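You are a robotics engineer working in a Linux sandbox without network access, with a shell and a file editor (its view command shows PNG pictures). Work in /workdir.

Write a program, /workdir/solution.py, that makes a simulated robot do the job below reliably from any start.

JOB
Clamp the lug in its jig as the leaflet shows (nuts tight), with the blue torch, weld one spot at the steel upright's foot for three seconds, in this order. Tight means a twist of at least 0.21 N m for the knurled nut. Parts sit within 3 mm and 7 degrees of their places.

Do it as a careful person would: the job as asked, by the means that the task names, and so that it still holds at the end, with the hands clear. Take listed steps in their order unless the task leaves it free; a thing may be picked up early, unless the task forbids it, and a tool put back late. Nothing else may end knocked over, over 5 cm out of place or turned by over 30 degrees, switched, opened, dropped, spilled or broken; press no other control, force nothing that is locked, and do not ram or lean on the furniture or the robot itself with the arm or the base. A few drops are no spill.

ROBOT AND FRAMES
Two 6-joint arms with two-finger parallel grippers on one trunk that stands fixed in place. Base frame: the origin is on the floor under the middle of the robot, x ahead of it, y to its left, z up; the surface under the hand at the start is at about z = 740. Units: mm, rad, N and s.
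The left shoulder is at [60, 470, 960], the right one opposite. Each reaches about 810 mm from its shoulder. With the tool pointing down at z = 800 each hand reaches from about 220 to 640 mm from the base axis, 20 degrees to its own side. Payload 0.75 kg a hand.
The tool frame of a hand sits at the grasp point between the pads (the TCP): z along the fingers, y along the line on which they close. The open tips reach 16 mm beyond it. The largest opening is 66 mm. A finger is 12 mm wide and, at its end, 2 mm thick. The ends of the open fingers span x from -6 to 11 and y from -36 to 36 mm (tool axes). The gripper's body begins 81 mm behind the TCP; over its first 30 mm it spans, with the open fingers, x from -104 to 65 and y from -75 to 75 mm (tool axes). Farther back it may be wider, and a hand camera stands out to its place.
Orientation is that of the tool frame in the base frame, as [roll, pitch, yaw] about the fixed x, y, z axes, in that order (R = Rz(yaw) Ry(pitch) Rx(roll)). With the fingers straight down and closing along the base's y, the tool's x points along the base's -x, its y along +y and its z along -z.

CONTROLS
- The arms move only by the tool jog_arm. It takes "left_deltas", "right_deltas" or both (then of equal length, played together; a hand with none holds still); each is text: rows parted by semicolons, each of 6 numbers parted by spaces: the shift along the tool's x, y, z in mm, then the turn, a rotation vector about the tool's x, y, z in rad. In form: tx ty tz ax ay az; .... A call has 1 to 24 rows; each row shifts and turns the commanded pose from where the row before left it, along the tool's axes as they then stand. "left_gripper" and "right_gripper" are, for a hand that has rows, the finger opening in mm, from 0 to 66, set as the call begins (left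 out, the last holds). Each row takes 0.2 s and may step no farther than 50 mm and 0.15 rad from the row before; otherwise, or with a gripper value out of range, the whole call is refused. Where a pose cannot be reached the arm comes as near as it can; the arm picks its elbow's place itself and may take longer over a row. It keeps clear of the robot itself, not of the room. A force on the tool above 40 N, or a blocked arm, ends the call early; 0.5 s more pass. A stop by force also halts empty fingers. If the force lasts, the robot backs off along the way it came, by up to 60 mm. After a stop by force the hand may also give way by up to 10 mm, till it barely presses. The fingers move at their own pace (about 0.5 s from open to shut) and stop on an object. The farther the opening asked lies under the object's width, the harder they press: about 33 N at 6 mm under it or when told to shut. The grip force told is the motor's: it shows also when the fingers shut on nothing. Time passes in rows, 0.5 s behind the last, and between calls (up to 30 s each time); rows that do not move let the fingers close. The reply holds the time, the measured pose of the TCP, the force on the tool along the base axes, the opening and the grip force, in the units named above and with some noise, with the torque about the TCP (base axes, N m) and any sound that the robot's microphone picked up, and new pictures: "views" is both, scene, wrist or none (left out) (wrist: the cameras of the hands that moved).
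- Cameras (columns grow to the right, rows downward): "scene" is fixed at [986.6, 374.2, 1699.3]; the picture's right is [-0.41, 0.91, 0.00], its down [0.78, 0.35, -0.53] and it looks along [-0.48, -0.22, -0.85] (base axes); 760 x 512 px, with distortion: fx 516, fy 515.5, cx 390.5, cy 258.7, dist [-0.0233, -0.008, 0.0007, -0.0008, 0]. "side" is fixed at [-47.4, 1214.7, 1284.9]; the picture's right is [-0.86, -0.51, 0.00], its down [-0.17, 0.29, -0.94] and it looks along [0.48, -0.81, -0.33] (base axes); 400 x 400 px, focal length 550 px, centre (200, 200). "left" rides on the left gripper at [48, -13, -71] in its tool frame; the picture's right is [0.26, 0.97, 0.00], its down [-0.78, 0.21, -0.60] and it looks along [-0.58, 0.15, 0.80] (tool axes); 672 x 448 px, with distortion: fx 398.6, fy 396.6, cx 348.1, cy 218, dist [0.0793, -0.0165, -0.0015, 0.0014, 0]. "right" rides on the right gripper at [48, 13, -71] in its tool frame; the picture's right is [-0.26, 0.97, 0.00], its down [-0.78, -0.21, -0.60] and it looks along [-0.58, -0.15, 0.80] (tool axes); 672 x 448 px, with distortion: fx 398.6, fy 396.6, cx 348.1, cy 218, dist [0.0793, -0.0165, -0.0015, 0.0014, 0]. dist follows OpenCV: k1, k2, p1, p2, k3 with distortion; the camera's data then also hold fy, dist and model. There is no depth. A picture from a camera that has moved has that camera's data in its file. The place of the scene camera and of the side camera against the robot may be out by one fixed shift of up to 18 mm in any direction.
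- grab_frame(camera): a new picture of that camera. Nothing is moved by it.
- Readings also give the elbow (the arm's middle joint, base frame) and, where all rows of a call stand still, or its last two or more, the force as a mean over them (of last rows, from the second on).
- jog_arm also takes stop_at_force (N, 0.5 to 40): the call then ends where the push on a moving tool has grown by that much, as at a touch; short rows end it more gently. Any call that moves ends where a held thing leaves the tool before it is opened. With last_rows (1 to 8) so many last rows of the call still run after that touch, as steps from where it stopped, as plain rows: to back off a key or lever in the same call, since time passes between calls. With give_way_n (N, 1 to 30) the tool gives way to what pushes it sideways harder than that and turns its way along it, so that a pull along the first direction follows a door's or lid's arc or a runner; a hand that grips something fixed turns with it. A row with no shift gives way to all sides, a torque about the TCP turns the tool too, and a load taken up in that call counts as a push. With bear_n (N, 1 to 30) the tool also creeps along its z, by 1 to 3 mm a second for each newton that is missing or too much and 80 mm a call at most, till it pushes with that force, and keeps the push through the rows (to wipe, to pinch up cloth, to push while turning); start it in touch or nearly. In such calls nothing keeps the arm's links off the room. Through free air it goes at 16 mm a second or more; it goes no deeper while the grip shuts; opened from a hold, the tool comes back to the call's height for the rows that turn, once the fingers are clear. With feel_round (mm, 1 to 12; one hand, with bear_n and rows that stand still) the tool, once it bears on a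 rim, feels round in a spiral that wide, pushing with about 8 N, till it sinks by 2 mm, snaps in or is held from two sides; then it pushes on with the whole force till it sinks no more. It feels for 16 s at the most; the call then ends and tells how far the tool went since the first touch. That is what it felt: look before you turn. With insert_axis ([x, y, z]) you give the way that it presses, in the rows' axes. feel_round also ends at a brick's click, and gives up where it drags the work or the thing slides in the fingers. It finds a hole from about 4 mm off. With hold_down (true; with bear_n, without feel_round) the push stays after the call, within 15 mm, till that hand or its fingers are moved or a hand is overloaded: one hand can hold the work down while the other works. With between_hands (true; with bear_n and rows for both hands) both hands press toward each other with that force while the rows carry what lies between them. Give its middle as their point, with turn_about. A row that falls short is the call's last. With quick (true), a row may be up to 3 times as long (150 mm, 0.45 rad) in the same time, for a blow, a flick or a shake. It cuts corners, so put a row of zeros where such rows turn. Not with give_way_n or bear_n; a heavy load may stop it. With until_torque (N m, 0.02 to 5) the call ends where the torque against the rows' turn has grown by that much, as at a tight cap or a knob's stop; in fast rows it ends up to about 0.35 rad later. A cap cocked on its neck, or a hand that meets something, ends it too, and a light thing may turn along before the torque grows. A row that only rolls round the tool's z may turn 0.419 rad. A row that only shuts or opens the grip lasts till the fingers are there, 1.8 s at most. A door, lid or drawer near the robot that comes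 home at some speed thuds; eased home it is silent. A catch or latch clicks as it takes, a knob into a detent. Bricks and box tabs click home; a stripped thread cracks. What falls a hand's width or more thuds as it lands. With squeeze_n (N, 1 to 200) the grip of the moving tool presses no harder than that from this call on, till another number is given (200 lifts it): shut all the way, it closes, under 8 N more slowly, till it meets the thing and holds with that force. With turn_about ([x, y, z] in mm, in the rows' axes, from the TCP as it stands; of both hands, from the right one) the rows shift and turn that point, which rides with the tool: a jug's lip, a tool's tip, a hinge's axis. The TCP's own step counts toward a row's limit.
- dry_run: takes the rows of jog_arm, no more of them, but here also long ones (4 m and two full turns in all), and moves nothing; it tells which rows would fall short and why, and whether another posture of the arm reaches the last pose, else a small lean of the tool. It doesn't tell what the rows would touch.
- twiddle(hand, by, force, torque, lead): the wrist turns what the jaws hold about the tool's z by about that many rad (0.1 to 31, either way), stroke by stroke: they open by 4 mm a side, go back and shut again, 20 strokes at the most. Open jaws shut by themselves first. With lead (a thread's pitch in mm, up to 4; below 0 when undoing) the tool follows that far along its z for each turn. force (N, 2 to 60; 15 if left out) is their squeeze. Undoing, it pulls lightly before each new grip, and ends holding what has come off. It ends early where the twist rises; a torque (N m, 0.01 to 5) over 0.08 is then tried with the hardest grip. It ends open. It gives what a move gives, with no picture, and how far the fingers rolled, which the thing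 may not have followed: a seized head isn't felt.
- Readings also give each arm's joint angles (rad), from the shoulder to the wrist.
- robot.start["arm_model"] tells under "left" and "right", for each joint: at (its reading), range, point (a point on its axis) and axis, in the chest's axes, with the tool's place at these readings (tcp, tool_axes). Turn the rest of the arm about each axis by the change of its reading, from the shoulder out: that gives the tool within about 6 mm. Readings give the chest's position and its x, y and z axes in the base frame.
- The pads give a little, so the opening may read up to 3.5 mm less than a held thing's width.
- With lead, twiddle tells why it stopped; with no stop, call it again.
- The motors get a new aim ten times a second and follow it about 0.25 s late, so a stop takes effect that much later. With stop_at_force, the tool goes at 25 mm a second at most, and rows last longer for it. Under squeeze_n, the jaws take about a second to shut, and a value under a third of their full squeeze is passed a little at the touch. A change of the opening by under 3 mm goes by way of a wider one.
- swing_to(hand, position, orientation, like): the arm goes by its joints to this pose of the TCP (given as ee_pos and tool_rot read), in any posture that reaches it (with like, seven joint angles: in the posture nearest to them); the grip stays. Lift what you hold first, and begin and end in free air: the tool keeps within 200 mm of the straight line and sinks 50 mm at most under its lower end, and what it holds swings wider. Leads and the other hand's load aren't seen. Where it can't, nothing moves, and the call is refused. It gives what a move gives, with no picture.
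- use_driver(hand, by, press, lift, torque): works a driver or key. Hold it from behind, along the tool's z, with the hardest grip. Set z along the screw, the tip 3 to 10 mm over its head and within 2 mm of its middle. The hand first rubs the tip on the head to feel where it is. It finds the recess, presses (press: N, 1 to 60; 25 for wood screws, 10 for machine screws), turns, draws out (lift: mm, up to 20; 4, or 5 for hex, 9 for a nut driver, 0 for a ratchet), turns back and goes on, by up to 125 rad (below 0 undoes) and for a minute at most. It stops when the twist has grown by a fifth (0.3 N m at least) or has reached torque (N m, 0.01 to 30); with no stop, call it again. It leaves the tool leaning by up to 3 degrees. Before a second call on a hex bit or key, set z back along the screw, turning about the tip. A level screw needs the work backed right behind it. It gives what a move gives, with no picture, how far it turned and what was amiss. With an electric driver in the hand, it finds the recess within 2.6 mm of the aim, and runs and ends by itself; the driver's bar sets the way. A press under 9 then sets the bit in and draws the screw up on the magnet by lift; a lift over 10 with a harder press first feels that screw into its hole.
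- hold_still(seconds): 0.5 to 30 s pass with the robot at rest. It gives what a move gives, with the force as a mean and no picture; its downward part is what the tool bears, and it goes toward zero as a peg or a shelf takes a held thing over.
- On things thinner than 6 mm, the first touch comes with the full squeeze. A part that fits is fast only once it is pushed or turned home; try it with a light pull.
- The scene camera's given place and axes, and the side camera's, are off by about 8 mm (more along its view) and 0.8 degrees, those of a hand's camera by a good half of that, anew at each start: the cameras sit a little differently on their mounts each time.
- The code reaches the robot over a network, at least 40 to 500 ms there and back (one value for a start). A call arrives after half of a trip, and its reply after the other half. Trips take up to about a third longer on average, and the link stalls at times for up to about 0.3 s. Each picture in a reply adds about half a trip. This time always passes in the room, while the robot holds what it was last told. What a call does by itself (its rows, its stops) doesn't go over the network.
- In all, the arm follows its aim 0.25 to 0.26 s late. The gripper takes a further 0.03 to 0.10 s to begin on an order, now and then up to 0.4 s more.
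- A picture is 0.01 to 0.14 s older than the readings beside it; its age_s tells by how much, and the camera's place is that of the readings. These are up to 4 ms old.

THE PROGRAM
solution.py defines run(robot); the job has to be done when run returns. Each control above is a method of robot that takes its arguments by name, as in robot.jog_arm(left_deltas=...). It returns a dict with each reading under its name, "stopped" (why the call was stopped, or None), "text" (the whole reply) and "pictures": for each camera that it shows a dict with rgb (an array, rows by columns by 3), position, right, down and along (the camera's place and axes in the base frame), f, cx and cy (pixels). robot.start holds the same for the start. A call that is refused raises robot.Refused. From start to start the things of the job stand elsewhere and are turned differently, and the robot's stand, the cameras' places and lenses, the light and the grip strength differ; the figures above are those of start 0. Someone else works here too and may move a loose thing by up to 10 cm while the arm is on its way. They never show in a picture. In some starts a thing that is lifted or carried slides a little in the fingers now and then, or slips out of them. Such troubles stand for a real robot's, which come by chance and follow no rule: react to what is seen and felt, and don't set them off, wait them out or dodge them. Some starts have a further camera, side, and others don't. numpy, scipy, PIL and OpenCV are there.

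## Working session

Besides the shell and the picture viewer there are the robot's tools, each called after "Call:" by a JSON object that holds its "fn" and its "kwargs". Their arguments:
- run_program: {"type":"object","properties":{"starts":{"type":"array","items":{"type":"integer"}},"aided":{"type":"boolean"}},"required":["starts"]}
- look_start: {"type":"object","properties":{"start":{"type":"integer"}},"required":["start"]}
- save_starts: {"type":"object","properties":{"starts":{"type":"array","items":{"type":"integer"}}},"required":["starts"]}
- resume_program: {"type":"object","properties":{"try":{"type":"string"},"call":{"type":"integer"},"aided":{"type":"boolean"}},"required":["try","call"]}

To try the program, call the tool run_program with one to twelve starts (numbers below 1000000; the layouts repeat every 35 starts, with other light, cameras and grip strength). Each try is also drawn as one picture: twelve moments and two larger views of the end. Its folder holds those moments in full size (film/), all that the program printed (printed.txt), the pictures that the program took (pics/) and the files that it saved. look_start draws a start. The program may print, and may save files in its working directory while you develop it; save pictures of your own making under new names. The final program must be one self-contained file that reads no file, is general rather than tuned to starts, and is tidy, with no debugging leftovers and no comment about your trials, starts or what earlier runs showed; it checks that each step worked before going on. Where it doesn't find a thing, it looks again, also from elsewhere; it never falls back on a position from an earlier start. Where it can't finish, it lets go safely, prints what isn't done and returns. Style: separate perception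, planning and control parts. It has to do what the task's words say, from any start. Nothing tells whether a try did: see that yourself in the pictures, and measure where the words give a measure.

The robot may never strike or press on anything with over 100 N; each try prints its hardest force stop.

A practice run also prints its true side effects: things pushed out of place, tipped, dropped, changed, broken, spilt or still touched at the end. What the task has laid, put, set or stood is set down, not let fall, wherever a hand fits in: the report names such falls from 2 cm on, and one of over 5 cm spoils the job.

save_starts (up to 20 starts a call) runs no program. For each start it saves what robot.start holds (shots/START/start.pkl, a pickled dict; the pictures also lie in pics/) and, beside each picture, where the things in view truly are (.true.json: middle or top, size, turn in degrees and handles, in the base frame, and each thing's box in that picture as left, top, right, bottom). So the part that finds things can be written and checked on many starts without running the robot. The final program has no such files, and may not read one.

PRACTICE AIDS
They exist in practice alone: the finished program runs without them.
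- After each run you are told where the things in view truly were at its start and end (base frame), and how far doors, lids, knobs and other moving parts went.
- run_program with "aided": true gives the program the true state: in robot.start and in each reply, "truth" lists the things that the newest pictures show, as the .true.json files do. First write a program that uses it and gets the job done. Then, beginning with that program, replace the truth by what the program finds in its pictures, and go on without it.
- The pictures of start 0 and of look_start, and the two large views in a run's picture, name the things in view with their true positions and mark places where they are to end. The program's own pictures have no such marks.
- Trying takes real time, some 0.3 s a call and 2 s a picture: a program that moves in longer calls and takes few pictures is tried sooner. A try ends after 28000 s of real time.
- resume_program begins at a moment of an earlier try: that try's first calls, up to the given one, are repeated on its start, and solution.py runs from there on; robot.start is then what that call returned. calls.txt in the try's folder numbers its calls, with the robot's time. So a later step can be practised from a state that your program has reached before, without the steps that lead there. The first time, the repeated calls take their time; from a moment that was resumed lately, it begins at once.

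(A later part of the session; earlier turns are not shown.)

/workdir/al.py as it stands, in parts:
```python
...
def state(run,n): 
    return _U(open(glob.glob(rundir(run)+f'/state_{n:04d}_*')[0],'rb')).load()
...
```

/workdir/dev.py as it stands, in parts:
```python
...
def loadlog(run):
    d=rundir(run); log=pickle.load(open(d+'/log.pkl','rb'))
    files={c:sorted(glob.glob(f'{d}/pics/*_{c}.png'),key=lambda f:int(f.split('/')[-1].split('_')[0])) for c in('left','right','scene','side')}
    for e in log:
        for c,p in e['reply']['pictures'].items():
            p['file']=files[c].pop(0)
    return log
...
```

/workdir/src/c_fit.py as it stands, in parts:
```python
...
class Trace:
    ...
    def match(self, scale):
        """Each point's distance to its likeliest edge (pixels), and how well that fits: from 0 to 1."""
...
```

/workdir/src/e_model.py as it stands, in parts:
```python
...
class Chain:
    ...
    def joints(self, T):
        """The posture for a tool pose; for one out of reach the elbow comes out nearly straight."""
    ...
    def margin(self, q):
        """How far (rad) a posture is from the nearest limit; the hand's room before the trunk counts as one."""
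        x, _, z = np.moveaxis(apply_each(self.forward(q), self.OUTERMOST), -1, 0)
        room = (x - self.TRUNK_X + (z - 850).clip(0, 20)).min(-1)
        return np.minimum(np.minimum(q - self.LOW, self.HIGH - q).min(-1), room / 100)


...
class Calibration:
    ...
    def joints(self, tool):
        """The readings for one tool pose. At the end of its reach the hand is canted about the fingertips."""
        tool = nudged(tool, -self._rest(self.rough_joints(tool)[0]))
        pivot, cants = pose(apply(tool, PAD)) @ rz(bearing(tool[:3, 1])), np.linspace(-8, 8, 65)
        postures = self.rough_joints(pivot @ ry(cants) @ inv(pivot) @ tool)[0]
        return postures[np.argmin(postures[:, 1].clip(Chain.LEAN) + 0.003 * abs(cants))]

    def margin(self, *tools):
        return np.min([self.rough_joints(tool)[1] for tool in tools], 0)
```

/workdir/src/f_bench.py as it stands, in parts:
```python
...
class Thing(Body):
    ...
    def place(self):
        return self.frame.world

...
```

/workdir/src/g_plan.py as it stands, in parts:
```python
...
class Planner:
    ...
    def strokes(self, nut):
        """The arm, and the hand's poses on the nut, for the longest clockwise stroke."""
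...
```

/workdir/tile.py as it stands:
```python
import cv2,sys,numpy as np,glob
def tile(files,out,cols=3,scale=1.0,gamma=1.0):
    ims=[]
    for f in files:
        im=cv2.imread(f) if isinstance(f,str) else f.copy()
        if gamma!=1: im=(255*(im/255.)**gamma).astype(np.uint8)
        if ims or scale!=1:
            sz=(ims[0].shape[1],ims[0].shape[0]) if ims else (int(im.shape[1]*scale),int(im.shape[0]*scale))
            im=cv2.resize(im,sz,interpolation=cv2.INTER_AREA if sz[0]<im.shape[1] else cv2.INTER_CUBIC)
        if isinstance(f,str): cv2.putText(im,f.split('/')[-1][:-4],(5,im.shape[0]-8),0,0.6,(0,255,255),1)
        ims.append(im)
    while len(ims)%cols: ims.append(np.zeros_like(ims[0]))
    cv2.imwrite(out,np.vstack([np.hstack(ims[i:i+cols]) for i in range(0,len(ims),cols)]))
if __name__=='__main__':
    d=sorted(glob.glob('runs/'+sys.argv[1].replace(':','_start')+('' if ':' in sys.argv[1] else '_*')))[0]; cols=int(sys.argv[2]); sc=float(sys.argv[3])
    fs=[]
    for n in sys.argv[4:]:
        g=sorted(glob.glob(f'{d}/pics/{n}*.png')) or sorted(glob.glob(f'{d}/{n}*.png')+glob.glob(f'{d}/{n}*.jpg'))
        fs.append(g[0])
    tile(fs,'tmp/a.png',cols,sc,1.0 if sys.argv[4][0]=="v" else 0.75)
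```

View /workdir/tmp/a.png

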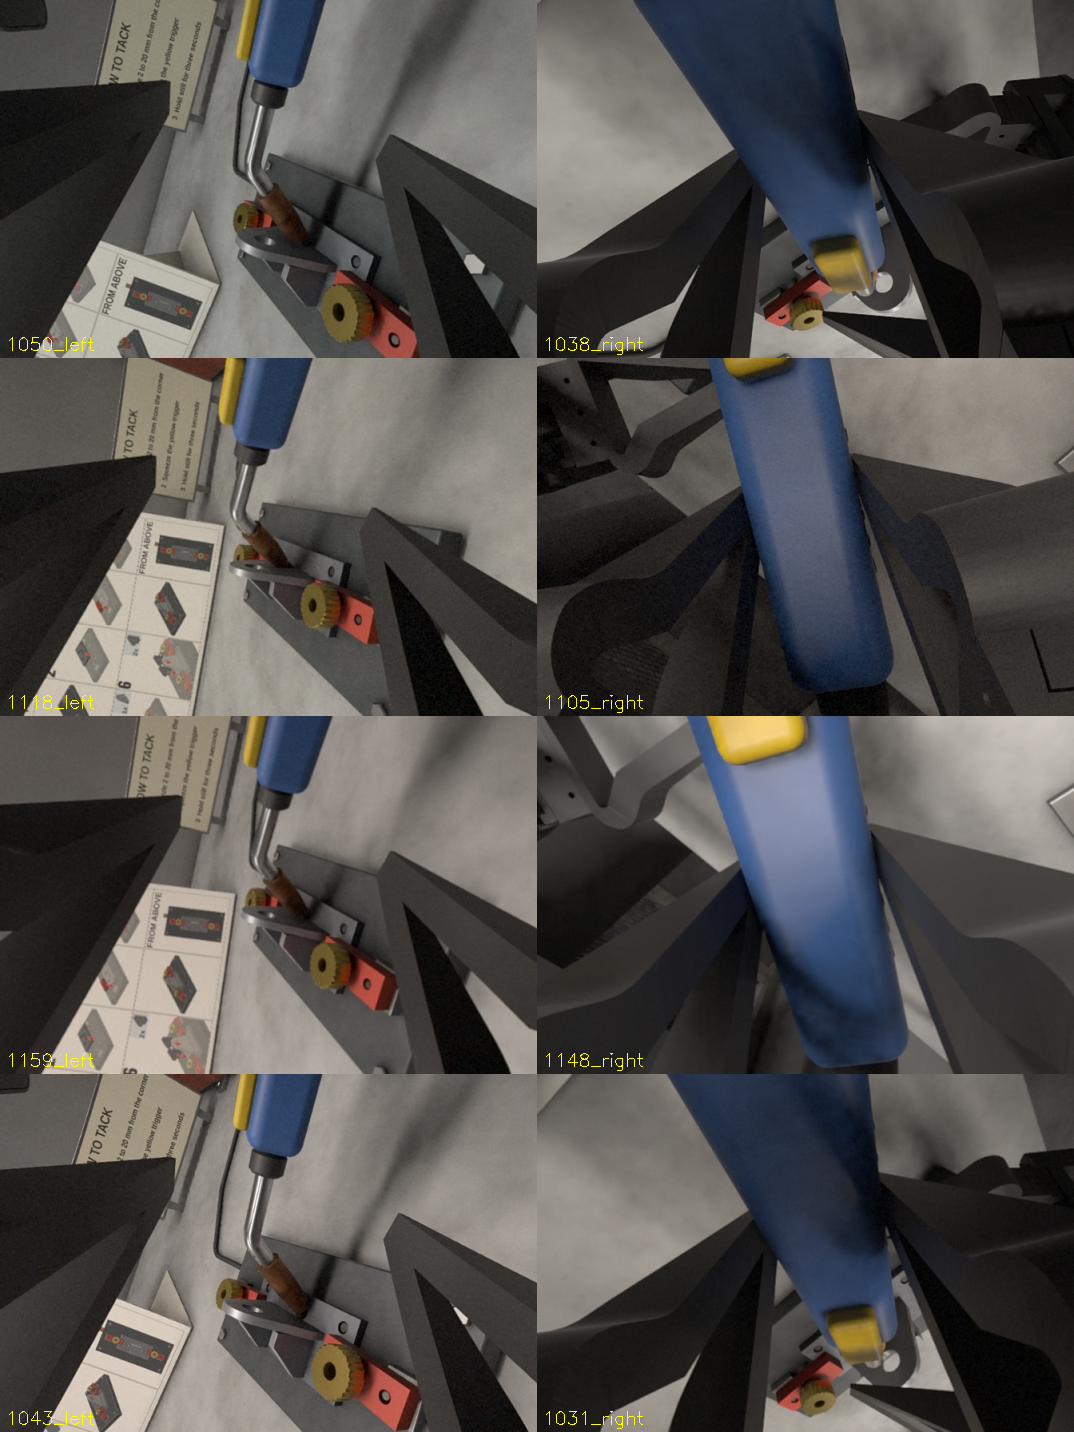

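```bash
cd /workdir; W=190 ./pr 030:4 255 300; W=150 ./pr 030:4 436 450 | tail -32; W=170 ./pr 030:21 20 110 | grep -i clamp | head -20
```

```text
255 watch left moved [0.05 -0.12 -0.12 -0.01 0.1 -0.03] [0.89 263, 0.93 756, 0.92 265] F [-3.1 3.2 1.6]
255 watch right moved [0.15 0.04 -0.18 0.04 0.03 -0.] [0.78 256, 0.83 586, 0.85 118] F [0.8 1.2 2.6]
255 clamp [-77.43 0.05 43.87 0.53 0.3 179.99] slip [-0.02 -0. 0. 0.01 -0.08 -0.01] TRUE [-77. 0. 50.] -180.0 1
255 SINK [0.27 0.05 15.87 -0.19 0.34 -0.01] pressed 0.4 5 q1 1.038
258 watch left moved [-0.07 0.08 -0.25 0.01 0.08 -0.04] [0.87 274, 0.92 754, 0.94 253] F [-1.8 1.7 1.3]
258 watch right moved [0.08 0.25 0.02 0.03 0.02 -0.01] [0.79 247, 0.83 590, 0.86 119] F [0.8 1.2 2.6]
258 clamp [-77.27 0.25 37.12 0.41 0.45 179.96] slip [0.02 -0.03 -0.04 -0.01 0.12 -0.] TRUE [-77. 1. 43.] -180.0 1
258 SINK [0.43 0.25 9.12 -0.29 0.26 -0.03] pressed 0.6 5 q1 1.052
261 watch left moved [-0.23 -0.02 -0.18 0.01 0.07 -0.02] [0.84 290, 0.90 760, 0.92 244] F [-2.8 1.7 1.2]
261 watch right moved [-0.08 0.24 0.04 0. 0. -0.] [0.77 247, 0.83 587, 0.90 116] F [0.8 1.2 2.6]
261 clamp [-77.25 0.39 30.84 -0.41 -0.56 -179.98] slip [-0. -0. 0.01 0.03 0.03 0.04] TRUE [-77. 1. 37.] -180.0 1
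261 SINK [0.45 0.39 2.84 -0.36 0.26 0.02] pressed 1.2 5 q1 1.066
264 watch left moved [-0.2 -0.11 0.01 0.01 0.07 -0.03] [0.85 294, 0.90 766, 0.92 243] F [-5.3 4. 5.7]
264 watch right moved [-0.12 0.27 0.06 -0.02 0. 0.] [0.76 249, 0.83 586, 0.89 112] F [0.8 1.2 2.6]
264 clamp [-76.73 -0.02 28.12 -0.33 -0.74 -179.95] slip [-0. -0.04 0. -0.07 -0.02 -0.03] TRUE [-77. 0. 34.] -180.0 1
264 SINK [0.97 -0.02 0.12 -0.47 0.21 0.04] pressed 2.8 5 q1 1.073
269 watch left moved [0.07 -0.02 0.13 -0. 0.11 0.01] [0.88 244, 0.92 738, 0.94 213] F [5. -5.3 -3.2]
269 watch right moved [-0.01 0.39 0.12 -0.05 0.02 -0.01] [0.80 276, 0.85 680, 0.88 148] F [0.8 1.2 2.6]
269 clamp [-76.52 -0.12 28.19 0.12 0.27 -179.85] slip [0. 0. 0. 0. 0. 0.] TRUE [-77. 0. 34.] -180.0 0
269 SET clamp True 0.91 361 [1.18 -0.12 0.19 0.17 -0.08 0.15]
== checkpoint step2 call 270 t=537
270 MOVE nut right final 2.5 pinch 0 head -177 lean 41 camz 0.7 -> head 60 lean 41 camz 0.7
273 locate nut [-149.59 -232.49 -2.56 -0.08 -0.01 122.84] moved [0.42 -0.5 -1.45 -0.02 -0.05 -0.] 0.78 105 0.78 105 TRUE [-149. -232. 9.] -117.0 0
275 locate nut [-149.64 -232.96 -2.08 -0.14 0.01 122.84] moved [-0.05 -0.47 0.48 -0.04 -0.04 -0.] 0.69 149 0.69 149 TRUE [-149. -232. 9.] -117.0 0
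277 STOP right stopped in row 20 (right hand): the force on the tool passed its limit at 40 N (the readings are from after the stop); the commanded pose is now the measured one []
278 TROUBLE the right arm was held up
== checkpoint trouble call 278 t=557
292 choose nut [-149.99 -231.79 -1.31 2.13 0.95 103.66] [0.77 112, 0.82 103, 0.69 119] [6.5 6.6 6.5 6.5 6.6 6.6 6.5 6.5 6.5 6.5 2.9] TRUE [-149. -232. 9.] -117.0 0
== checkpoint recovered call 292 t=588
292 MOVE nut right final 2.5 pinch 0 head -63 lean 40 camz 0.6 -> head 60 lean 41 camz 0.7
294 locate nut [-148.91 -232.61 -4.29 2.17 0.97 103.66] moved [1.08 -0.82 -2.99 0.01 0.04 0.] 0.80 107 0.80 107 TRUE [-149. -232. 9.] -117.0 0
296 locate nut [-148.9 -232.6 -2.95 2.03 0.95 103.66] moved [0.01 0.02 1.34 -0.06 -0.11 -0.01] 0.70 160 0.70 160 TRUE [-149. -232. 9.] -117.0 0
448 watch right moved [0.2 0.29 -0.09 -0.38 0.08 -0.24] [0.81 181, 0.83 721, 0.78 174] F [-10.6 -6. 2.]
448 nut [72.84 0.02 39.94 -0.64 0.26 -0.] slip [0. 0. 0. 0. 0. 0.] TRUE [73. 0. 49.] -55.0 0
== checkpoint run_down call 448 t=914
Traceback (most recent call last):
 File "solution.py", line 2254, in run
 try: body(begin(r))
 File "solution.py", line 2249, in body
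 do(job,range(13)); job.free_hands(); print(ALL DONE)
 File "solution.py", line 2247, in do
 name,step=job.steps()[k]; job.persist(step); job.done.append(k); checkpoint(step%d%k,job)
 File "solution.py", line 2136, in persist
 if step(whim=0.3 * len(troubles)):
 File "solution.py", line 1916, in install
 self.screw_down(thing, seat)
 File "solution.py", line 2006, in screw_down
 self.tighten(arm, nut, grasps)
 File "solution.py", line 1988, in tighten
 idle, firm = (stroke(0) + stroke(0)) / 2, 0
 File "solution.py", line 1963, in stroke
 arm.follow(leg, free=not squeeze)
 File "solution.py", line 1624, in follow
 stopped = self._jog(commands + commands[-1:], **options)
 File "solution.py", line 1583, in _jog
 reply = self.robot.jog_arm(**{f"{self.hand}_deltas": ";".join(rows[:24])}, **options)
 File "solution.py", line 2180, in f
 t = time.time(); r = getattr(s.r, n)(**k); s.wait += time.time() - t; s.n += 1; s.add(n, k, r); s.last = r
Refused: row 1 steps farther than a row can; nothing moved
calls 448 pics 151 wait 792 total 914
33 choose clamp [52.68 159.78 -0.5 -0.04 0.05 37.92] [0.94 114] [5.7 3.8 3. -1.2 1.3 0.4 -1.4 -1.4 -1.1 -0.8] TRUE [53. 160. 6.] 38.0 0
43 choose clamp [205.73 108.76 -0.65 0.02 -0.11 -79.88] [0.96 85] [5.1 2.7 2.7 -1.6 -1.9 -1.3 -1.9 0.4 -2.7 1.1] TRUE [206. 109. 6.] -80.0 0
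79 choose clamp [205.97 108.68 -0.69 -0.05 -0.17 -80.04] [0.91 46] [2.6 3.1 3.5 3. 3.5 -1.5 -0.6 0.5 0.1 -1.5] TRUE [206. 109. 6.] -80.0 0
<run_path>.Trouble: not found: clamp
```

```bash
cd /workdir; for a in "16 30 47" "16 112 128" "2 30 67" "2 130 147" "2 570 587" "32 35 52" "3 232 275" "14 40 61"; do set -- $a; echo "--- $1"; W=150 ./pr 030:$1 $2 $3 | grep -v checkpoint | grep -E "MOVE|gripped|TROUBLE|slip \[|choose" ; done
```

```text
--- 16
32 choose board [79.77 417.96 1.01 0.42 -0.26 -83.52] [0.82 732] [11.5 0. -2.3 0.5 -4.1 -4.8 -7.5] TRUE [77. 417. 10.] -84.0 0
32 choose clamp [153.07 116.79 0.33 0.19 -0.03 -169.82] [0.97 99] [5.7 5.4 5.3 5.7 4.1 3.8 4.1 2.3 1.4 1.4] TRUE [150. 118. 6.] -170.0 0
32 choose clamp [-28.18 138.31 1.19 -0.04 0.02 67.49] [0.92 104] [5.3 3.8 2.3 2.3 1.4 1.4 1.7 -1. 1.7 -0.] TRUE [-30. 139. 6.] 67.0 0
32 MOVE plate left [-135.38 159.97 0. 0. 0. 93.3] 4.7 pinch 0 head -82 lean 20 camz 0.3 -> head 93 lean 20 camz 0.3
44 gripped 57.8 [-0.59 0.23 0.59 0.22 0.33 -0.5]
47 TROUBLE the plate slipped out of the fingers
--- 16
120 plate [-1.93 -0.41 48.89 -0.75 0.63 -0.09] slip [0.11 -0.08 0.21 -0.41 -0.24 0.17] TRUE [-2. 0. 53.] 0.0 1
123 plate [-0.68 0.98 39.52 0.04 -0.04 0.27] slip [0. 0.01 -0.01 0.06 -0.02 0.01] TRUE [-1. 1. 43.] 0.0 0
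126 plate [-0.72 -0.4 33.78 -0.16 -0.02 0.] slip [-0. -0. -0.01 0.01 -0.01 0.02] TRUE [-1. 0. 38.] 0.0 0
128 TROUBLE the plate slipped out of the fingers
--- 2
38 choose clamp [43.34 160.09 0.07 0.02 0.01 159.59] [0.97 94] [5.5 3.2 5.5 0.5 0.7 0.6 -0.4 -0.3 -0.3 -0.6] TRUE [44. 160. 6.] 160.0 0
40 choose board [131.97 403.05 0.69 0.09 -0.21 -81.62] [0.84 567] [10.5 -1.3 -2.7 -1.9 -4.7 -3.4 -5.8 -4.9 -6.4 -5.3] TRUE [134. 403. 10.] -82.0 0
40 choose clamp [128.09 244.28 -1.23 0. -0.05 -157.75] [0.96 62] [4.4 3. 1.1 0.4 2.4 0.9 1.9 -0.6 -0.6 -0.7] TRUE [129. 245. 6.] -158.0 0
44 choose clamp [103.35 256.54 -0.12 0.04 -0.02 -67.7] [0.97 18] [2.4 2.4 2.5 2.5 2.5 2.5 0.8 -0.6 2.4 2.4] TRUE [129. 245. 6.] -158.0 0
48 choose clamp [128.93 246.17 -0.97 0.09 0.07 -157.8] [0.95 112] [5.8 3.7 2.7 2.7 1.9 2.2 1.6 -2.3 -2.3 -0.5] TRUE [129. 245. 6.] -158.0 0
48 MOVE plate left final 5.8 pinch 1 head -81 lean 45 camz 0.7 -> head 0 lean 45 camz 0.7
58 gripped 57.9 [0.02 0.32 -0.47 -0.03 0.35 -0.2]
67 plate [0.33 0.37 45.86 0.31 11.45 -0.06] slip [0.09 0. 1.86 -0.12 -11.14 -0.19] TRUE [1. 1. 49.] 0.0 11
67 TROUBLE the plate has slid too far in the fingers
--- 2
133 choose plate [-105.28 152.82 0.25 0.15 -0.43 44.5] [0.82 424] [8.6 -1.1] TRUE [-104. 153. 4.] 44.0 0
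133 MOVE plate right final 2.7 pinch 0 head 44 lean 20 camz 0.3 -> head 0 lean 20 camz 0.3
137 choose plate [-105.4 152.48 -0.61 0.12 -0.25 44.33] [0.86 288] [7.8 0.3] TRUE [-104. 153. 4.] 44.0 0
139 choose plate [-105.04 151.93 -0.19 0. 0.34 44.34] [0.80 404] [8. -1.2] TRUE [-104. 153. 4.] 44.0 0
144 gripped 57.8 [-0.38 0.43 -0.19 -0.06 -0.02 -0.02]
147 TROUBLE the plate slipped out of the fingers
--- 2
573 MOVE nut right final 2.4 pinch 0 head 125 lean 35 camz 0.6 -> head 135 lean 35 camz 0.6
584 gripped 28.8 [0.12 0.3 -0.13 0.01 0.07 -0.14]
587 TROUBLE the nut slipped out of the fingers
--- 32
37 choose board [24.71 329.2 0.61 0.21 -0.13 83.33] [0.41 250] [0.2 -1.5 -2.2 -2.3 -2.1 -2.5 -5.5 -3. -5.4 -6.7] TRUE [24. 328. 10.] -102.0 0
37 choose clamp [141.95 100.03 -0.67 -0.09 -0.12 25.28] [0.92 92] [4.5 5. 3. 3.5 -0.5 -0.1 -0.2 -1.7 -0.8 -1.3] TRUE [140. 100. 6.] 25.0 0
37 choose clamp [-47.3 114.75 0.7 -0.05 -0.03 -151.7] [0.85 100] [4.5 3. -0.3 -0.9 -0.5 -0.9 -1.3 -0.6 -1.1 -1.1] TRUE [-48. 115. 6.] -152.0 0
39 choose board [25.77 327.41 0.64 0.11 -0.38 -102.07] [0.87 835] [13.6 -0.6 -2.3 -1.4 -1.2 -2.8 -6.6 -5.4] TRUE [24. 328. 10.] -102.0 0
39 MOVE plate left final 3.1 pinch 0 head -102 lean 45 camz 0.7 -> head 0 lean 45 camz 0.7
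49 gripped 57.6 [0.23 -0.35 -0.5 0.31 -0.07 0.04]
52 TROUBLE the plate slipped out of the fingers
--- 3
234 clamp [77.5 0.33 28.33 -1.32 -0.34 -0.27] slip [0. 0. 0. 0. 0. 0.] TRUE [77. 1. 34.] 0.0 0
235 MOVE clamp left [-99.41 117.47 0. -0. -0. -136.11] 5.1 pinch 1 head -24 lean 35 camz 0.6 -> head -136 lean 35 camz 0.6
238 choose clamp [90.07 141.26 -0.95 -0.29 0.1 -24.02] [0.94 179] [7.2 4.9] TRUE [91. 141. 6.] -24.0 0
240 choose clamp [89.75 141.28 -0.16 -0.87 0.27 -23.96] [0.94 208] [7.8 5.] TRUE [91. 141. 6.] -24.0 0
247 gripped 21.5 [0.71 -0.39 -0.08 0.23 0.16 0.11]
250 TROUBLE the clamp slipped out of the fingers
262 choose clamp [97.35 151.37 134.43 89.46 -96.18 -46.01] [0.54 163, 0.42 158, 0.16 168] [-4. -1. -1.1 -0.7 -0.8 -1. -2.1 -1.2 -0.7 -1.2 -2.3] TRUE [
264 choose clamp [77.21 160.68 13.06 89.15 -19.7 -15.34] [0.98 110] [6. 6. 6. 6. 5.6 2.1 2.1 4. 3.5 2.2] TRUE [76. 154. 11.] -22.0 90
271 choose clamp [76.12 160.68 10.27 89.2 -17.73 -17.52] [0.81 155, 0.91 180, 0.86 164] [10.4 10.4 9.3 9.3 5.3 0.4 2.9 0.8 1.4 1. 2.9] TRUE [76. 154. 
271 TROUBLE no hand can bring the clamp to its seat
--- 14
40 choose clamp [-53.51 115.25 -0.21 0.08 -0.01 153.89] [0.94 47] [3.7 3.4 3.7 3.3 -0. -0.3 -0.4 -0.9 -1. -1.5] TRUE [-53. 116. 6.] 154.0 0
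42 choose clamp [-54.34 116.3 -0.56 0.02 0.2 154.16] [0.91 44] [3.4 3.3 3.4 3.2 0.6 0. 0. 0. 0.9 -0.] TRUE [-53. 116. 6.] 154.0 0
44 choose clamp [-55.56 115.25 -1.33 0.13 0.14 153.86] [0.89 97] [4.9 3.7 1.4 0. -0.3 -0.3 -0.9 -0.7 -0.8 -1.5] TRUE [-53. 116. 6.] 154.0 0
44 MOVE plate left final 3.0 pinch 0 head -109 lean 45 camz 0.7 -> head 0 lean 45 camz 0.7
57 gripped 57.8 [-0.35 0.05 -0.85 -0.2 -0.03 -0.2]
61 TROUBLE the plate slipped out of the fingers
```

```bash
cd /workdir; cat > tmp/sl.py <<'EOF'
from al import *
import os
for spec in os.environ['S'].split():
    run,name,a,b=spec.split(','); print('---',run,name); log=loadlog(run)
    for e in log:
        if int(a)<=e['n']<=int(b):
            r=e['reply']; h=[k.split('_')[0] for k in e['args'] if k.endswith('deltas')] or [e['args'].get('hand') or e['args'].get('camera')]; h=h[0]
            if h+'_ee_pos' not in r: continue
            tr=[t for t in r.get('truth',[]) if t['name'].endswith(name)]
            t=min(tr,key=lambda t:np.linalg.norm(np.array(t['centre'])-r[h+'_ee_pos'])) if tr else None
            print(e['n'],e['name'][:3],h,'rows',len(e['args'].get(h+'_deltas','').split(';')),'t %.1f'%r['time'],np.round(r[h+'_ee_pos']),'gap',r[h+'_finger_gap'],'F',r[h+'_finger_force'],r[h+'_force'],t and (t['centre'],t['yaw'],t['tilt']),(r['stopped'] or '')[:20])
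EOF
S="030:16,plate,44,48 030:16,plate,121,129 030:2,plate,58,68 030:2,plate,144,148 030:2,nut,584,588 030:32,plate,49,53 030:3,clamp,247,251 030:14,plate,57,62" python3 - < tmp/sl.py
```

```text
--- 030:16 plate
44 jog left rows 2 t 93.3 [475. 343. 780.] gap 57.8 F 33.0 [-2.5, 0.2, 2.3] ([474.0, 332.0, 764.0], -84.0, 0) 
45 jog left rows 9 t 95.8 [471. 343. 797.] gap 57.8 F 32.7 [4.6, -0.6, -7.6] ([470.0, 332.0, 780.0], -83.0, 1) 
46 jog left rows 24 t 98.3 [466. 298. 882.] gap 0.0 F 25.9 [4.5, -1.6, 0.1] ([473.0, 331.0, 764.0], -85.0, 0) stopped in row 9 (le
47 swi left rows 1 t 99.3 [466. 298. 882.] gap 0.0 F 25.6 [1.3, -0.6, -0.1] ([473.0, 331.0, 764.0], -85.0, 0) 
48 swi left rows 1 t 100.3 [466. 298. 883.] gap 0.0 F 26.1 [1.3, -0.8, -0.5] ([473.0, 331.0, 764.0], -85.0, 0) 
--- 030:16 plate
121 jog right rows 4 t 268.2 [438. -83. 796.] gap 57.8 F 33.2 [1.0, 1.6, -1.5] ([444.0, -79.0, 784.0], 0.0, 0) 
124 jog right rows 3 t 271.2 [438. -84. 790.] gap 57.8 F 32.8 [-0.8, -1.4, -1.6] ([444.0, -80.0, 778.0], 0.0, 0) 
127 jog right rows 6 t 275.1 [442. -82. 790.] gap 0.0 F 25.3 [2.7, 3.0, -0.2] ([445.0, -80.0, 764.0], 0.0, 0) stopped in row 6 (ri
128 swi right rows 1 t 276.1 [444. -81. 791.] gap 0.0 F 25.8 [1.4, 0.6, -0.9] ([445.0, -80.0, 764.0], 0.0, 0) 
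129 swi left rows 1 t 277.1 [426.  64. 852.] gap 65.9 F 0.1 [0.4, 0.0, 1.0] ([445.0, -80.0, 764.0], 0.0, 0) 
--- 030:2 plate
58 jog left rows 2 t 122.6 [530. 357. 776.] gap 57.9 F 26.4 [-3.0, 1.4, 2.4] ([531.0, 315.0, 764.0], -82.0, 0) 
59 jog left rows 9 t 125.2 [527. 358. 792.] gap 57.9 F 26.7 [5.5, 0.4, -8.6] ([527.0, 316.0, 779.0], -82.0, 1) 
60 jog left rows 24 t 130.8 [510. 195. 889.] gap 57.9 F 27.5 [-8.0, 3.7, -3.8] ([493.0, 195.0, 852.0], 169.0, 56) 
61 jog left rows 24 t 136.3 [418. -46. 919.] gap 57.9 F 27.0 [-6.9, 10.4, -5.2] ([453.0, -44.0, 904.0], 8.0, 18) 
62 jog left rows 7 t 138.5 [404. -72. 834.] gap 57.9 F 26.6 [-0.6, -1.4, -1.3] ([439.0, -76.0, 822.0], 0.0, 13) 
63 jog left rows 4 t 140.1 [410. -75. 817.] gap 57.9 F 26.9 [-0.7, 0.6, -1.5] ([446.0, -79.0, 806.0], 0.0, 12) 
64 jog left rows 5 t 141.9 [410. -75. 802.] gap 57.9 F 27.2 [-1.0, 0.9, -1.2] ([446.0, -79.0, 791.0], 0.0, 11) 
65 jog right rows 17 t 146.3 [ 467. -154.  831.] gap 65.9 F 0.1 [-1.1, -0.4, 2.0] ([446.0, -79.0, 790.0], 0.0, 11) 
68 swi right rows 1 t 148.8 [ 467. -154.  833.] gap 65.9 F 0.1 [-4.8, -0.8, 1.1] ([446.0, -79.0, 789.0], 0.0, 12) 
--- 030:2 plate
144 jog right rows 2 t 319.1 [334.  69. 757.] gap 57.8 F 26.8 [-3.7, -7.7, 2.3] ([341.0, 73.0, 744.0], 45.0, 0) 
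145 jog right rows 9 t 321.7 [332.  62. 767.] gap 57.8 F 26.7 [3.6, 9.8, -8.4] ([338.0, 66.0, 753.0], 45.0, 1) 
146 jog right rows 11 t 324.1 [401. -16. 850.] gap 0.0 F 21.3 [-5.6, -6.4, 1.1] ([342.0, 72.0, 744.0], 43.0, 0) stopped in row 8 (ri
147 swi right rows 1 t 325.1 [399. -15. 850.] gap 0.0 F 21.3 [1.6, 4.1, -1.0] ([342.0, 72.0, 744.0], 43.0, 0) 
148 swi left rows 1 t 326.1 [308. 470. 974.] gap 65.9 F 0.0 [-1.9, 1.3, -3.4] ([342.0, 72.0, 744.0], 43.0, 0) 
--- 030:2 nut
584 jog right rows 2 t 1246.1 [ 303. -409.  757.] gap 28.8 F 27.5 [0.5, -0.9, 1.5] ([298.0, -401.0, 749.0], 177.0, 0) 
585 jog right rows 10 t 1248.8 [ 304. -407.  781.] gap 28.6 F 26.4 [2.9, -1.2, -2.4] ([299.0, -399.0, 765.0], 174.0, 0) 
586 jog right rows 16 t 1251.2 [ 364. -340.  888.] gap 0.0 F 21.3 [5.5, 1.2, -2.8] ([359.0, -385.0, 749.0], 45.0, 180) stopped in row 8 (ri
587 swi right rows 1 t 1252.2 [ 364. -337.  889.] gap 0.0 F 21.8 [0.3, 0.0, 1.1] ([359.0, -385.0, 749.0], 45.0, 180) 
588 swi left rows 1 t 1253.2 [310. 473. 973.] gap 65.8 F 0.0 [-3.4, 0.8, -1.6] ([518.0, -80.0, 789.0], -178.0, 0) 
--- 030:32 plate
49 jog left rows 2 t 100.5 [520. 368. 772.] gap 57.6 F 33.3 [2.7, 0.4, 4.5] ([521.0, 359.0, 764.0], -102.0, 0) 
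50 jog left rows 9 t 103.0 [518. 369. 787.] gap 57.6 F 33.2 [6.2, 0.4, -7.9] ([518.0, 359.0, 779.0], -102.0, 0) 
51 jog left rows 24 t 105.1 [527. 368. 954.] gap 0.0 F 25.4 [2.2, 0.4, 1.5] ([520.0, 359.0, 764.0], -103.0, 0) stopped in row 7 (le
52 swi left rows 1 t 106.0 [527. 368. 954.] gap 0.0 F 25.5 [-3.6, -0.2, -0.4] ([520.0, 359.0, 764.0], -103.0, 0) 
53 swi left rows 1 t 106.9 [527. 368. 954.] gap 0.0 F 25.6 [-3.1, 0.2, -0.9] ([520.0, 359.0, 764.0], -103.0, 0) 
--- 030:3 clamp
247 jog left rows 2 t 393.0 [567. 124. 754.] gap 21.5 F 24.9 [-3.8, 1.5, 3.6] ([586.0, 110.0, 746.0], -23.0, 0) 
248 jog left rows 14 t 396.4 [567. 128. 782.] gap 21.5 F 25.1 [6.2, -4.2, -5.7] ([585.0, 114.0, 773.0], -23.0, 1) 
249 jog left rows 24 t 398.4 [569. 127. 894.] gap 0.0 F 20.1 [0.3, -0.1, -0.2] ([571.0, 124.0, 751.0], -22.0, 90) stopped in row 7 (le
250 swi left rows 1 t 399.3 [569. 128. 894.] gap 0.0 F 19.6 [-1.9, 1.3, -0.6] ([571.0, 124.0, 751.0], -22.0, 90) 
251 swi left rows 1 t 400.2 [570. 130. 894.] gap 0.0 F 20.0 [0.9, 0.0, 0.3] ([571.0, 124.0, 751.0], -22.0, 90) 
--- 030:14 plate
57 jog left rows 2 t 106.0 [459. 442. 782.] gap 57.8 F 28.2 [5.1, 0.4, -0.4] ([446.0, 432.0, 764.0], -109.0, 0) 
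58 jog left rows 9 t 108.4 [458. 444. 801.] gap 57.8 F 27.9 [4.1, 1.1, -8.0] ([445.0, 433.0, 782.0], -109.0, 0) 
59 jog left rows 24 t 113.9 [534. 310. 909.] gap 57.8 F 27.9 [-8.2, 1.9, -3.8] ([531.0, 309.0, 892.0], 137.0, 43) 
60 jog left rows 24 t 118.8 [545.  42. 948.] gap 0.0 F 21.7 [9.2, -9.7, 0.9] ([543.0, 62.0, 767.0], -12.0, 174) stopped in row 22 (l
61 swi left rows 1 t 119.7 [546.  44. 947.] gap 0.0 F 22.6 [1.6, -0.6, -0.6] ([543.0, 62.0, 764.0], -12.0, 180) 
62 swi left rows 1 t 120.5 [546.  43. 947.] gap 0.0 F 22.7 [2.3, -3.7, -0.5] ([543.0, 62.0, 764.0], -12.0, 180) 
```

```bash
cd /workdir; cat > tmp/x.py <<'EOF'
from al import *
log=loadlog('030:4')
for e in log:
    if (272<=e['n']<=279 or e['n']>=445) and e['name']=='jog_arm':
        r=e['reply']; c=e.get('ctl'); print(e['n'],len(e['args']['right_deltas'].split(';')),r['right_ee_pos'],r['right_joint angles'],r['right_force'],c and (c['wanted'],c['command']))
job=state('030:4',448); arm=job.arms[1]; nut=job.at_work
a,g=job.planner.strokes(nut)
for x in g: print(a.calibration.joints(nut.place@x), a.calibration.margin(nut.place@x))
print(arm.q,arm.command)
EOF
python3 - < tmp/x.py; python3 tile.py 030:21 2 0.8 v0043a v0079a
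```

```text
272 15 [402.7, -258.6, 845.0] [0.417, 0.794, 0.0, 1.246, 0.284, 1.794, 0.316] [1.3, 1.1, 1.5] (array([0.42, 0.99, 1.05, 0.29, 1.79, 0.31]), array([0.42, 0.98, 1.05, 0.29, 1.8 , 0.31]))
274 7 [393.1, -257.7, 797.0] [0.424, 0.822, 0.0, 1.354, 0.286, 1.613, 0.278] [10.1, 2.7, 11.7] (array([0.43, 1.04, 1.18, 0.29, 1.62, 0.28]), array([0.43, 1.03, 1.18, 0.29, 1.62, 0.28]))
276 9 [393.2, -255.8, 788.7] [0.429, 0.813, 0.0, 1.388, 0.286, 1.55, 0.257] [27.7, 9.3, 19.1] (array([0.44, 1.04, 1.23, 0.29, 1.57, 0.27]), array([0.44, 1.04, 1.24, 0.3 , 1.58, 0.27]))
277 24 [395.4, -257.0, 787.8] [0.426, 0.81, 0.0, 1.391, 0.283, 1.534, 0.255] [4.4, 1.1, 4.5] None
445 3 [569.2, -38.5, 802.9] [0.557, 1.169, 0.0, 0.597, 0.592, 1.065, -1.136] [-11.9, -6.7, 2.2] None
446 15 [565.4, -37.3, 795.8] [0.831, 1.138, 0.0, 0.661, -0.506, 1.005, 1.047] [-7.2, -8.8, 0.1] (array([ 0.83,  1.32,  0.48, -0.51,  0.99,  1.04]), array([ 0.83,  1.32,  0.44, -0.51,  1.01,  1.04]))
447 18 [569.1, -37.9, 803.4] [0.559, 1.161, 0.0, 0.613, 0.593, 1.054, -1.141] [-10.6, -6.0, 2.0] (array([ 0.56,  1.35,  0.42,  0.59,  1.05, -1.14]), array([ 0.55,  1.35,  0.38,  0.59,  1.06, -1.14]))
[ 0.56  1.35  0.43  0.6   1.04 -1.15] 0.08345896444122247
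[ 0.57  1.29  0.55  0.58  0.93 -1.07] 0.1472993588111744
[ 0.59  1.24  0.64  0.55  0.83 -0.96] 0.19350546178590533
[ 0.61  1.21  0.71  0.5   0.75 -0.84] 0.2283302839279786
[ 0.63  1.18  0.76  0.43  0.68 -0.69] 0.2543083332840388
[ 0.65  1.17  0.8   0.33  0.62 -0.51] 0.27268112069013073
[ 0.67  1.15  0.82  0.21  0.58 -0.31] 0.28410065838055876
[ 0.69  1.15  0.83  0.07  0.57 -0.09] 0.2888985970550484
[ 0.71  1.15  0.83 -0.07  0.57  0.14] 0.28719970019286567
[ 0.74  1.16  0.81 -0.2   0.6   0.35] 0.27896072131058935
[ 0.76  1.18  0.78 -0.3   0.65  0.54] 0.2639571569116861
[ 0.78  1.2   0.74 -0.39  0.72  0.7 ] 0.24171053245609064
[ 0.8   1.23  0.68 -0.45  0.79  0.84] 0.21131019752098057
[ 0.82  1.27  0.59 -0.48  0.89  0.95] 0.1709780959956173
[ 0.83  1.32  0.49 -0.51  0.99  1.04] 0.1167883037019517
[ 0.56  1.36  0.42  0.6   1.05 -1.15] [ 0.55  1.35  0.38  0.59  1.06 -1.14]
```

View /workdir/tmp/a.png

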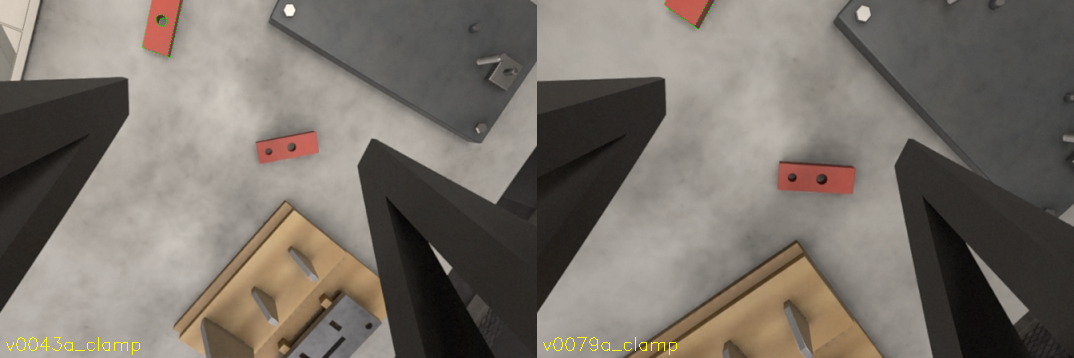

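```bash
cd /workdir; cat > tmp/x.py <<'EOF'
import re,glob,numpy as np,collections
cnt=collections.Counter()
for d in sorted(glob.glob('/workdir/runs/030_start*')+glob.glob('/workdir/runs/021_start*')):
    out=[]
    for l in open(d+'/printed.txt'):
        m=re.match(r'(\d+) +(\w+) \[.*?\] slip \[(.*?)\]',l)
        if m:
            s=np.array(m[3].split(),float)
            if np.linalg.norm(s[:3])>2.2 or np.linalg.norm(s[3:])>4: out.append('%s %s (%.1f %.1f %.0f)'%(m[1],m[2],s[0],s[2],s[4]))
        if 'MOVE' in l: cnt[l.split()[2]]+=1
        if 'slipped out' in l and 'TROUBLE' in l: out.append(l.split()[0]+' DROP '+l.split()[3])
    print(d.split('/')[-1],'; '.join(out)[:330])
print(cnt)
EOF
python3 - < tmp/x.py
```

```text
021_start0 169 nut (1.6 -3.6 1)
021_start10 62 plate (-2.4 6.9 -4); 111 DROP upright
021_start14 75 plate (-1.9 1.9 -1); 262 gusset (-1.1 2.6 -1); 310 torch (-1.4 3.6 -0); 316 torch (0.2 0.2 5); 354 torch (-1.4 1.6 8); 356 torch (-1.7 1.5 -0)
021_start16 46 DROP plate; 255 gusset (-1.6 2.0 -1); 289 gusset (-4.5 2.6 -1); 461 torch (-2.2 1.4 4); 464 torch (-0.6 0.5 11); 467 torch (0.3 -0.1 6); 470 torch (1.1 -0.9 4); 504 torch (-1.6 4.8 4); 504 torch (-3.3 1.2 3); 512 torch (-1.7 2.3 0); 514 torch (-1.6 3.1 -0); 518 torch (-1.5 1.9 0)
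021_start2 66 plate (0.1 1.3 -7); 115 upright (-2.1 2.6 -0); 157 upright (-1.8 3.0 -1); 296 gusset (-1.1 4.9 2); 381 torch (-1.6 1.8 6); 384 torch (-0.5 -0.4 14); 387 torch (1.9 -0.9 9); 390 torch (3.5 1.2 8); 393 torch (5.4 -2.6 12); 393 torch (0.7 4.1 -1); 404 torch (1.2 2.2 6); 404 torch (-5.8 -3.5 -0); 443 torch (2.3 2.2 11); 455 torch
021_start3 152 upright (-4.2 4.3 1); 239 gusset (-0.8 2.2 -2); 386 torch (2.1 -4.5 -8); 386 torch (-2.0 -7.6 -13); 396 torch (-1.7 8.2 13); 398 torch (2.4 -0.7 0); 436 torch (-5.2 -1.5 -14); 439 torch (4.2 -1.5 15); 439 torch (-0.6 0.0 5); 449 torch (2.0 4.1 2); 451 torch (2.0 -2.3 1); 490 torch (-5.4 -1.8 -14); 490 torch (-5.9 4.1 -2); 50
021_start34 149 nut (1.0 -2.3 0)
021_start4 58 plate (3.3 -2.8 -0); 104 upright (3.6 -4.4 1); 146 gusset (2.1 -1.6 2); 177 gusset (2.1 -3.6 -0); 232 gusset (2.5 -3.5 0); 282 torch (4.2 5.2 10); 282 torch (2.5 -0.5 -0); 285 torch (4.4 2.1 13); 295 torch (0.6 0.8 -7); 295 torch (3.0 -1.0 -0); 297 torch (-4.0 0.9 -1); 301 torch (1.1 -0.7 -5); 305 torch (1.8 1.1 5); 307 torch
030_start0 958 torch (-2.1 1.0 -0)
030_start10 204 clamp (-0.7 -0.4 -4); 504 nut (0.9 -2.5 -0); 710 upright (-1.5 -0.5 4); 874 gusset (-2.1 1.4 -2); 897 gusset (2.0 6.5 -7); 899 gusset (0.5 4.3 7); 928 gusset (-2.6 4.8 -4); 1018 torch (2.2 1.3 -0)
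030_start14 61 DROP plate; 1012 gusset (-0.6 3.1 -1); 1102 torch (1.0 5.6 9)
030_start15 965 torch (2.8 -0.8 -0)
030_start16 47 DROP plate; 128 DROP plate; 487 nut (0.7 -2.1 0); 754 gusset (-1.7 2.0 0); 1008 gusset (-7.1 5.7 -3); 1126 gusset (-2.4 4.8 -1); 1262 torch (-2.3 -0.1 -0)
030_start2 67 plate (0.1 1.9 -11); 147 DROP plate; 285 clamp (-1.5 4.8 3); 390 nut (1.1 -2.7 0); 587 DROP nut; 856 upright (-2.5 0.8 -2)
030_start21 
030_start3 250 DROP clamp; 395 nut (0.9 -2.3 0); 821 upright (-0.0 5.7 -1); 907 gusset (0.7 2.8 -0); 1003 gusset (-3.0 6.8 -1); 1034 gusset (-2.1 0.9 0)
030_start32 52 DROP plate; 181 clamp (0.1 -2.3 -2); 216 clamp (-0.4 1.1 7); 436 clamp (-2.5 0.8 0); 1209 upright (-0.6 -1.3 4); 1384 gusset (-1.9 2.5 -1)
030_start4 63 plate (2.9 -2.9 -2); 146 clamp (0.6 -3.3 1); 228 clamp (3.4 -3.2 -0)
Counter({'gusset': 47, 'clamp': 36, 'plate': 27, 'upright': 24, 'nut': 22})
```

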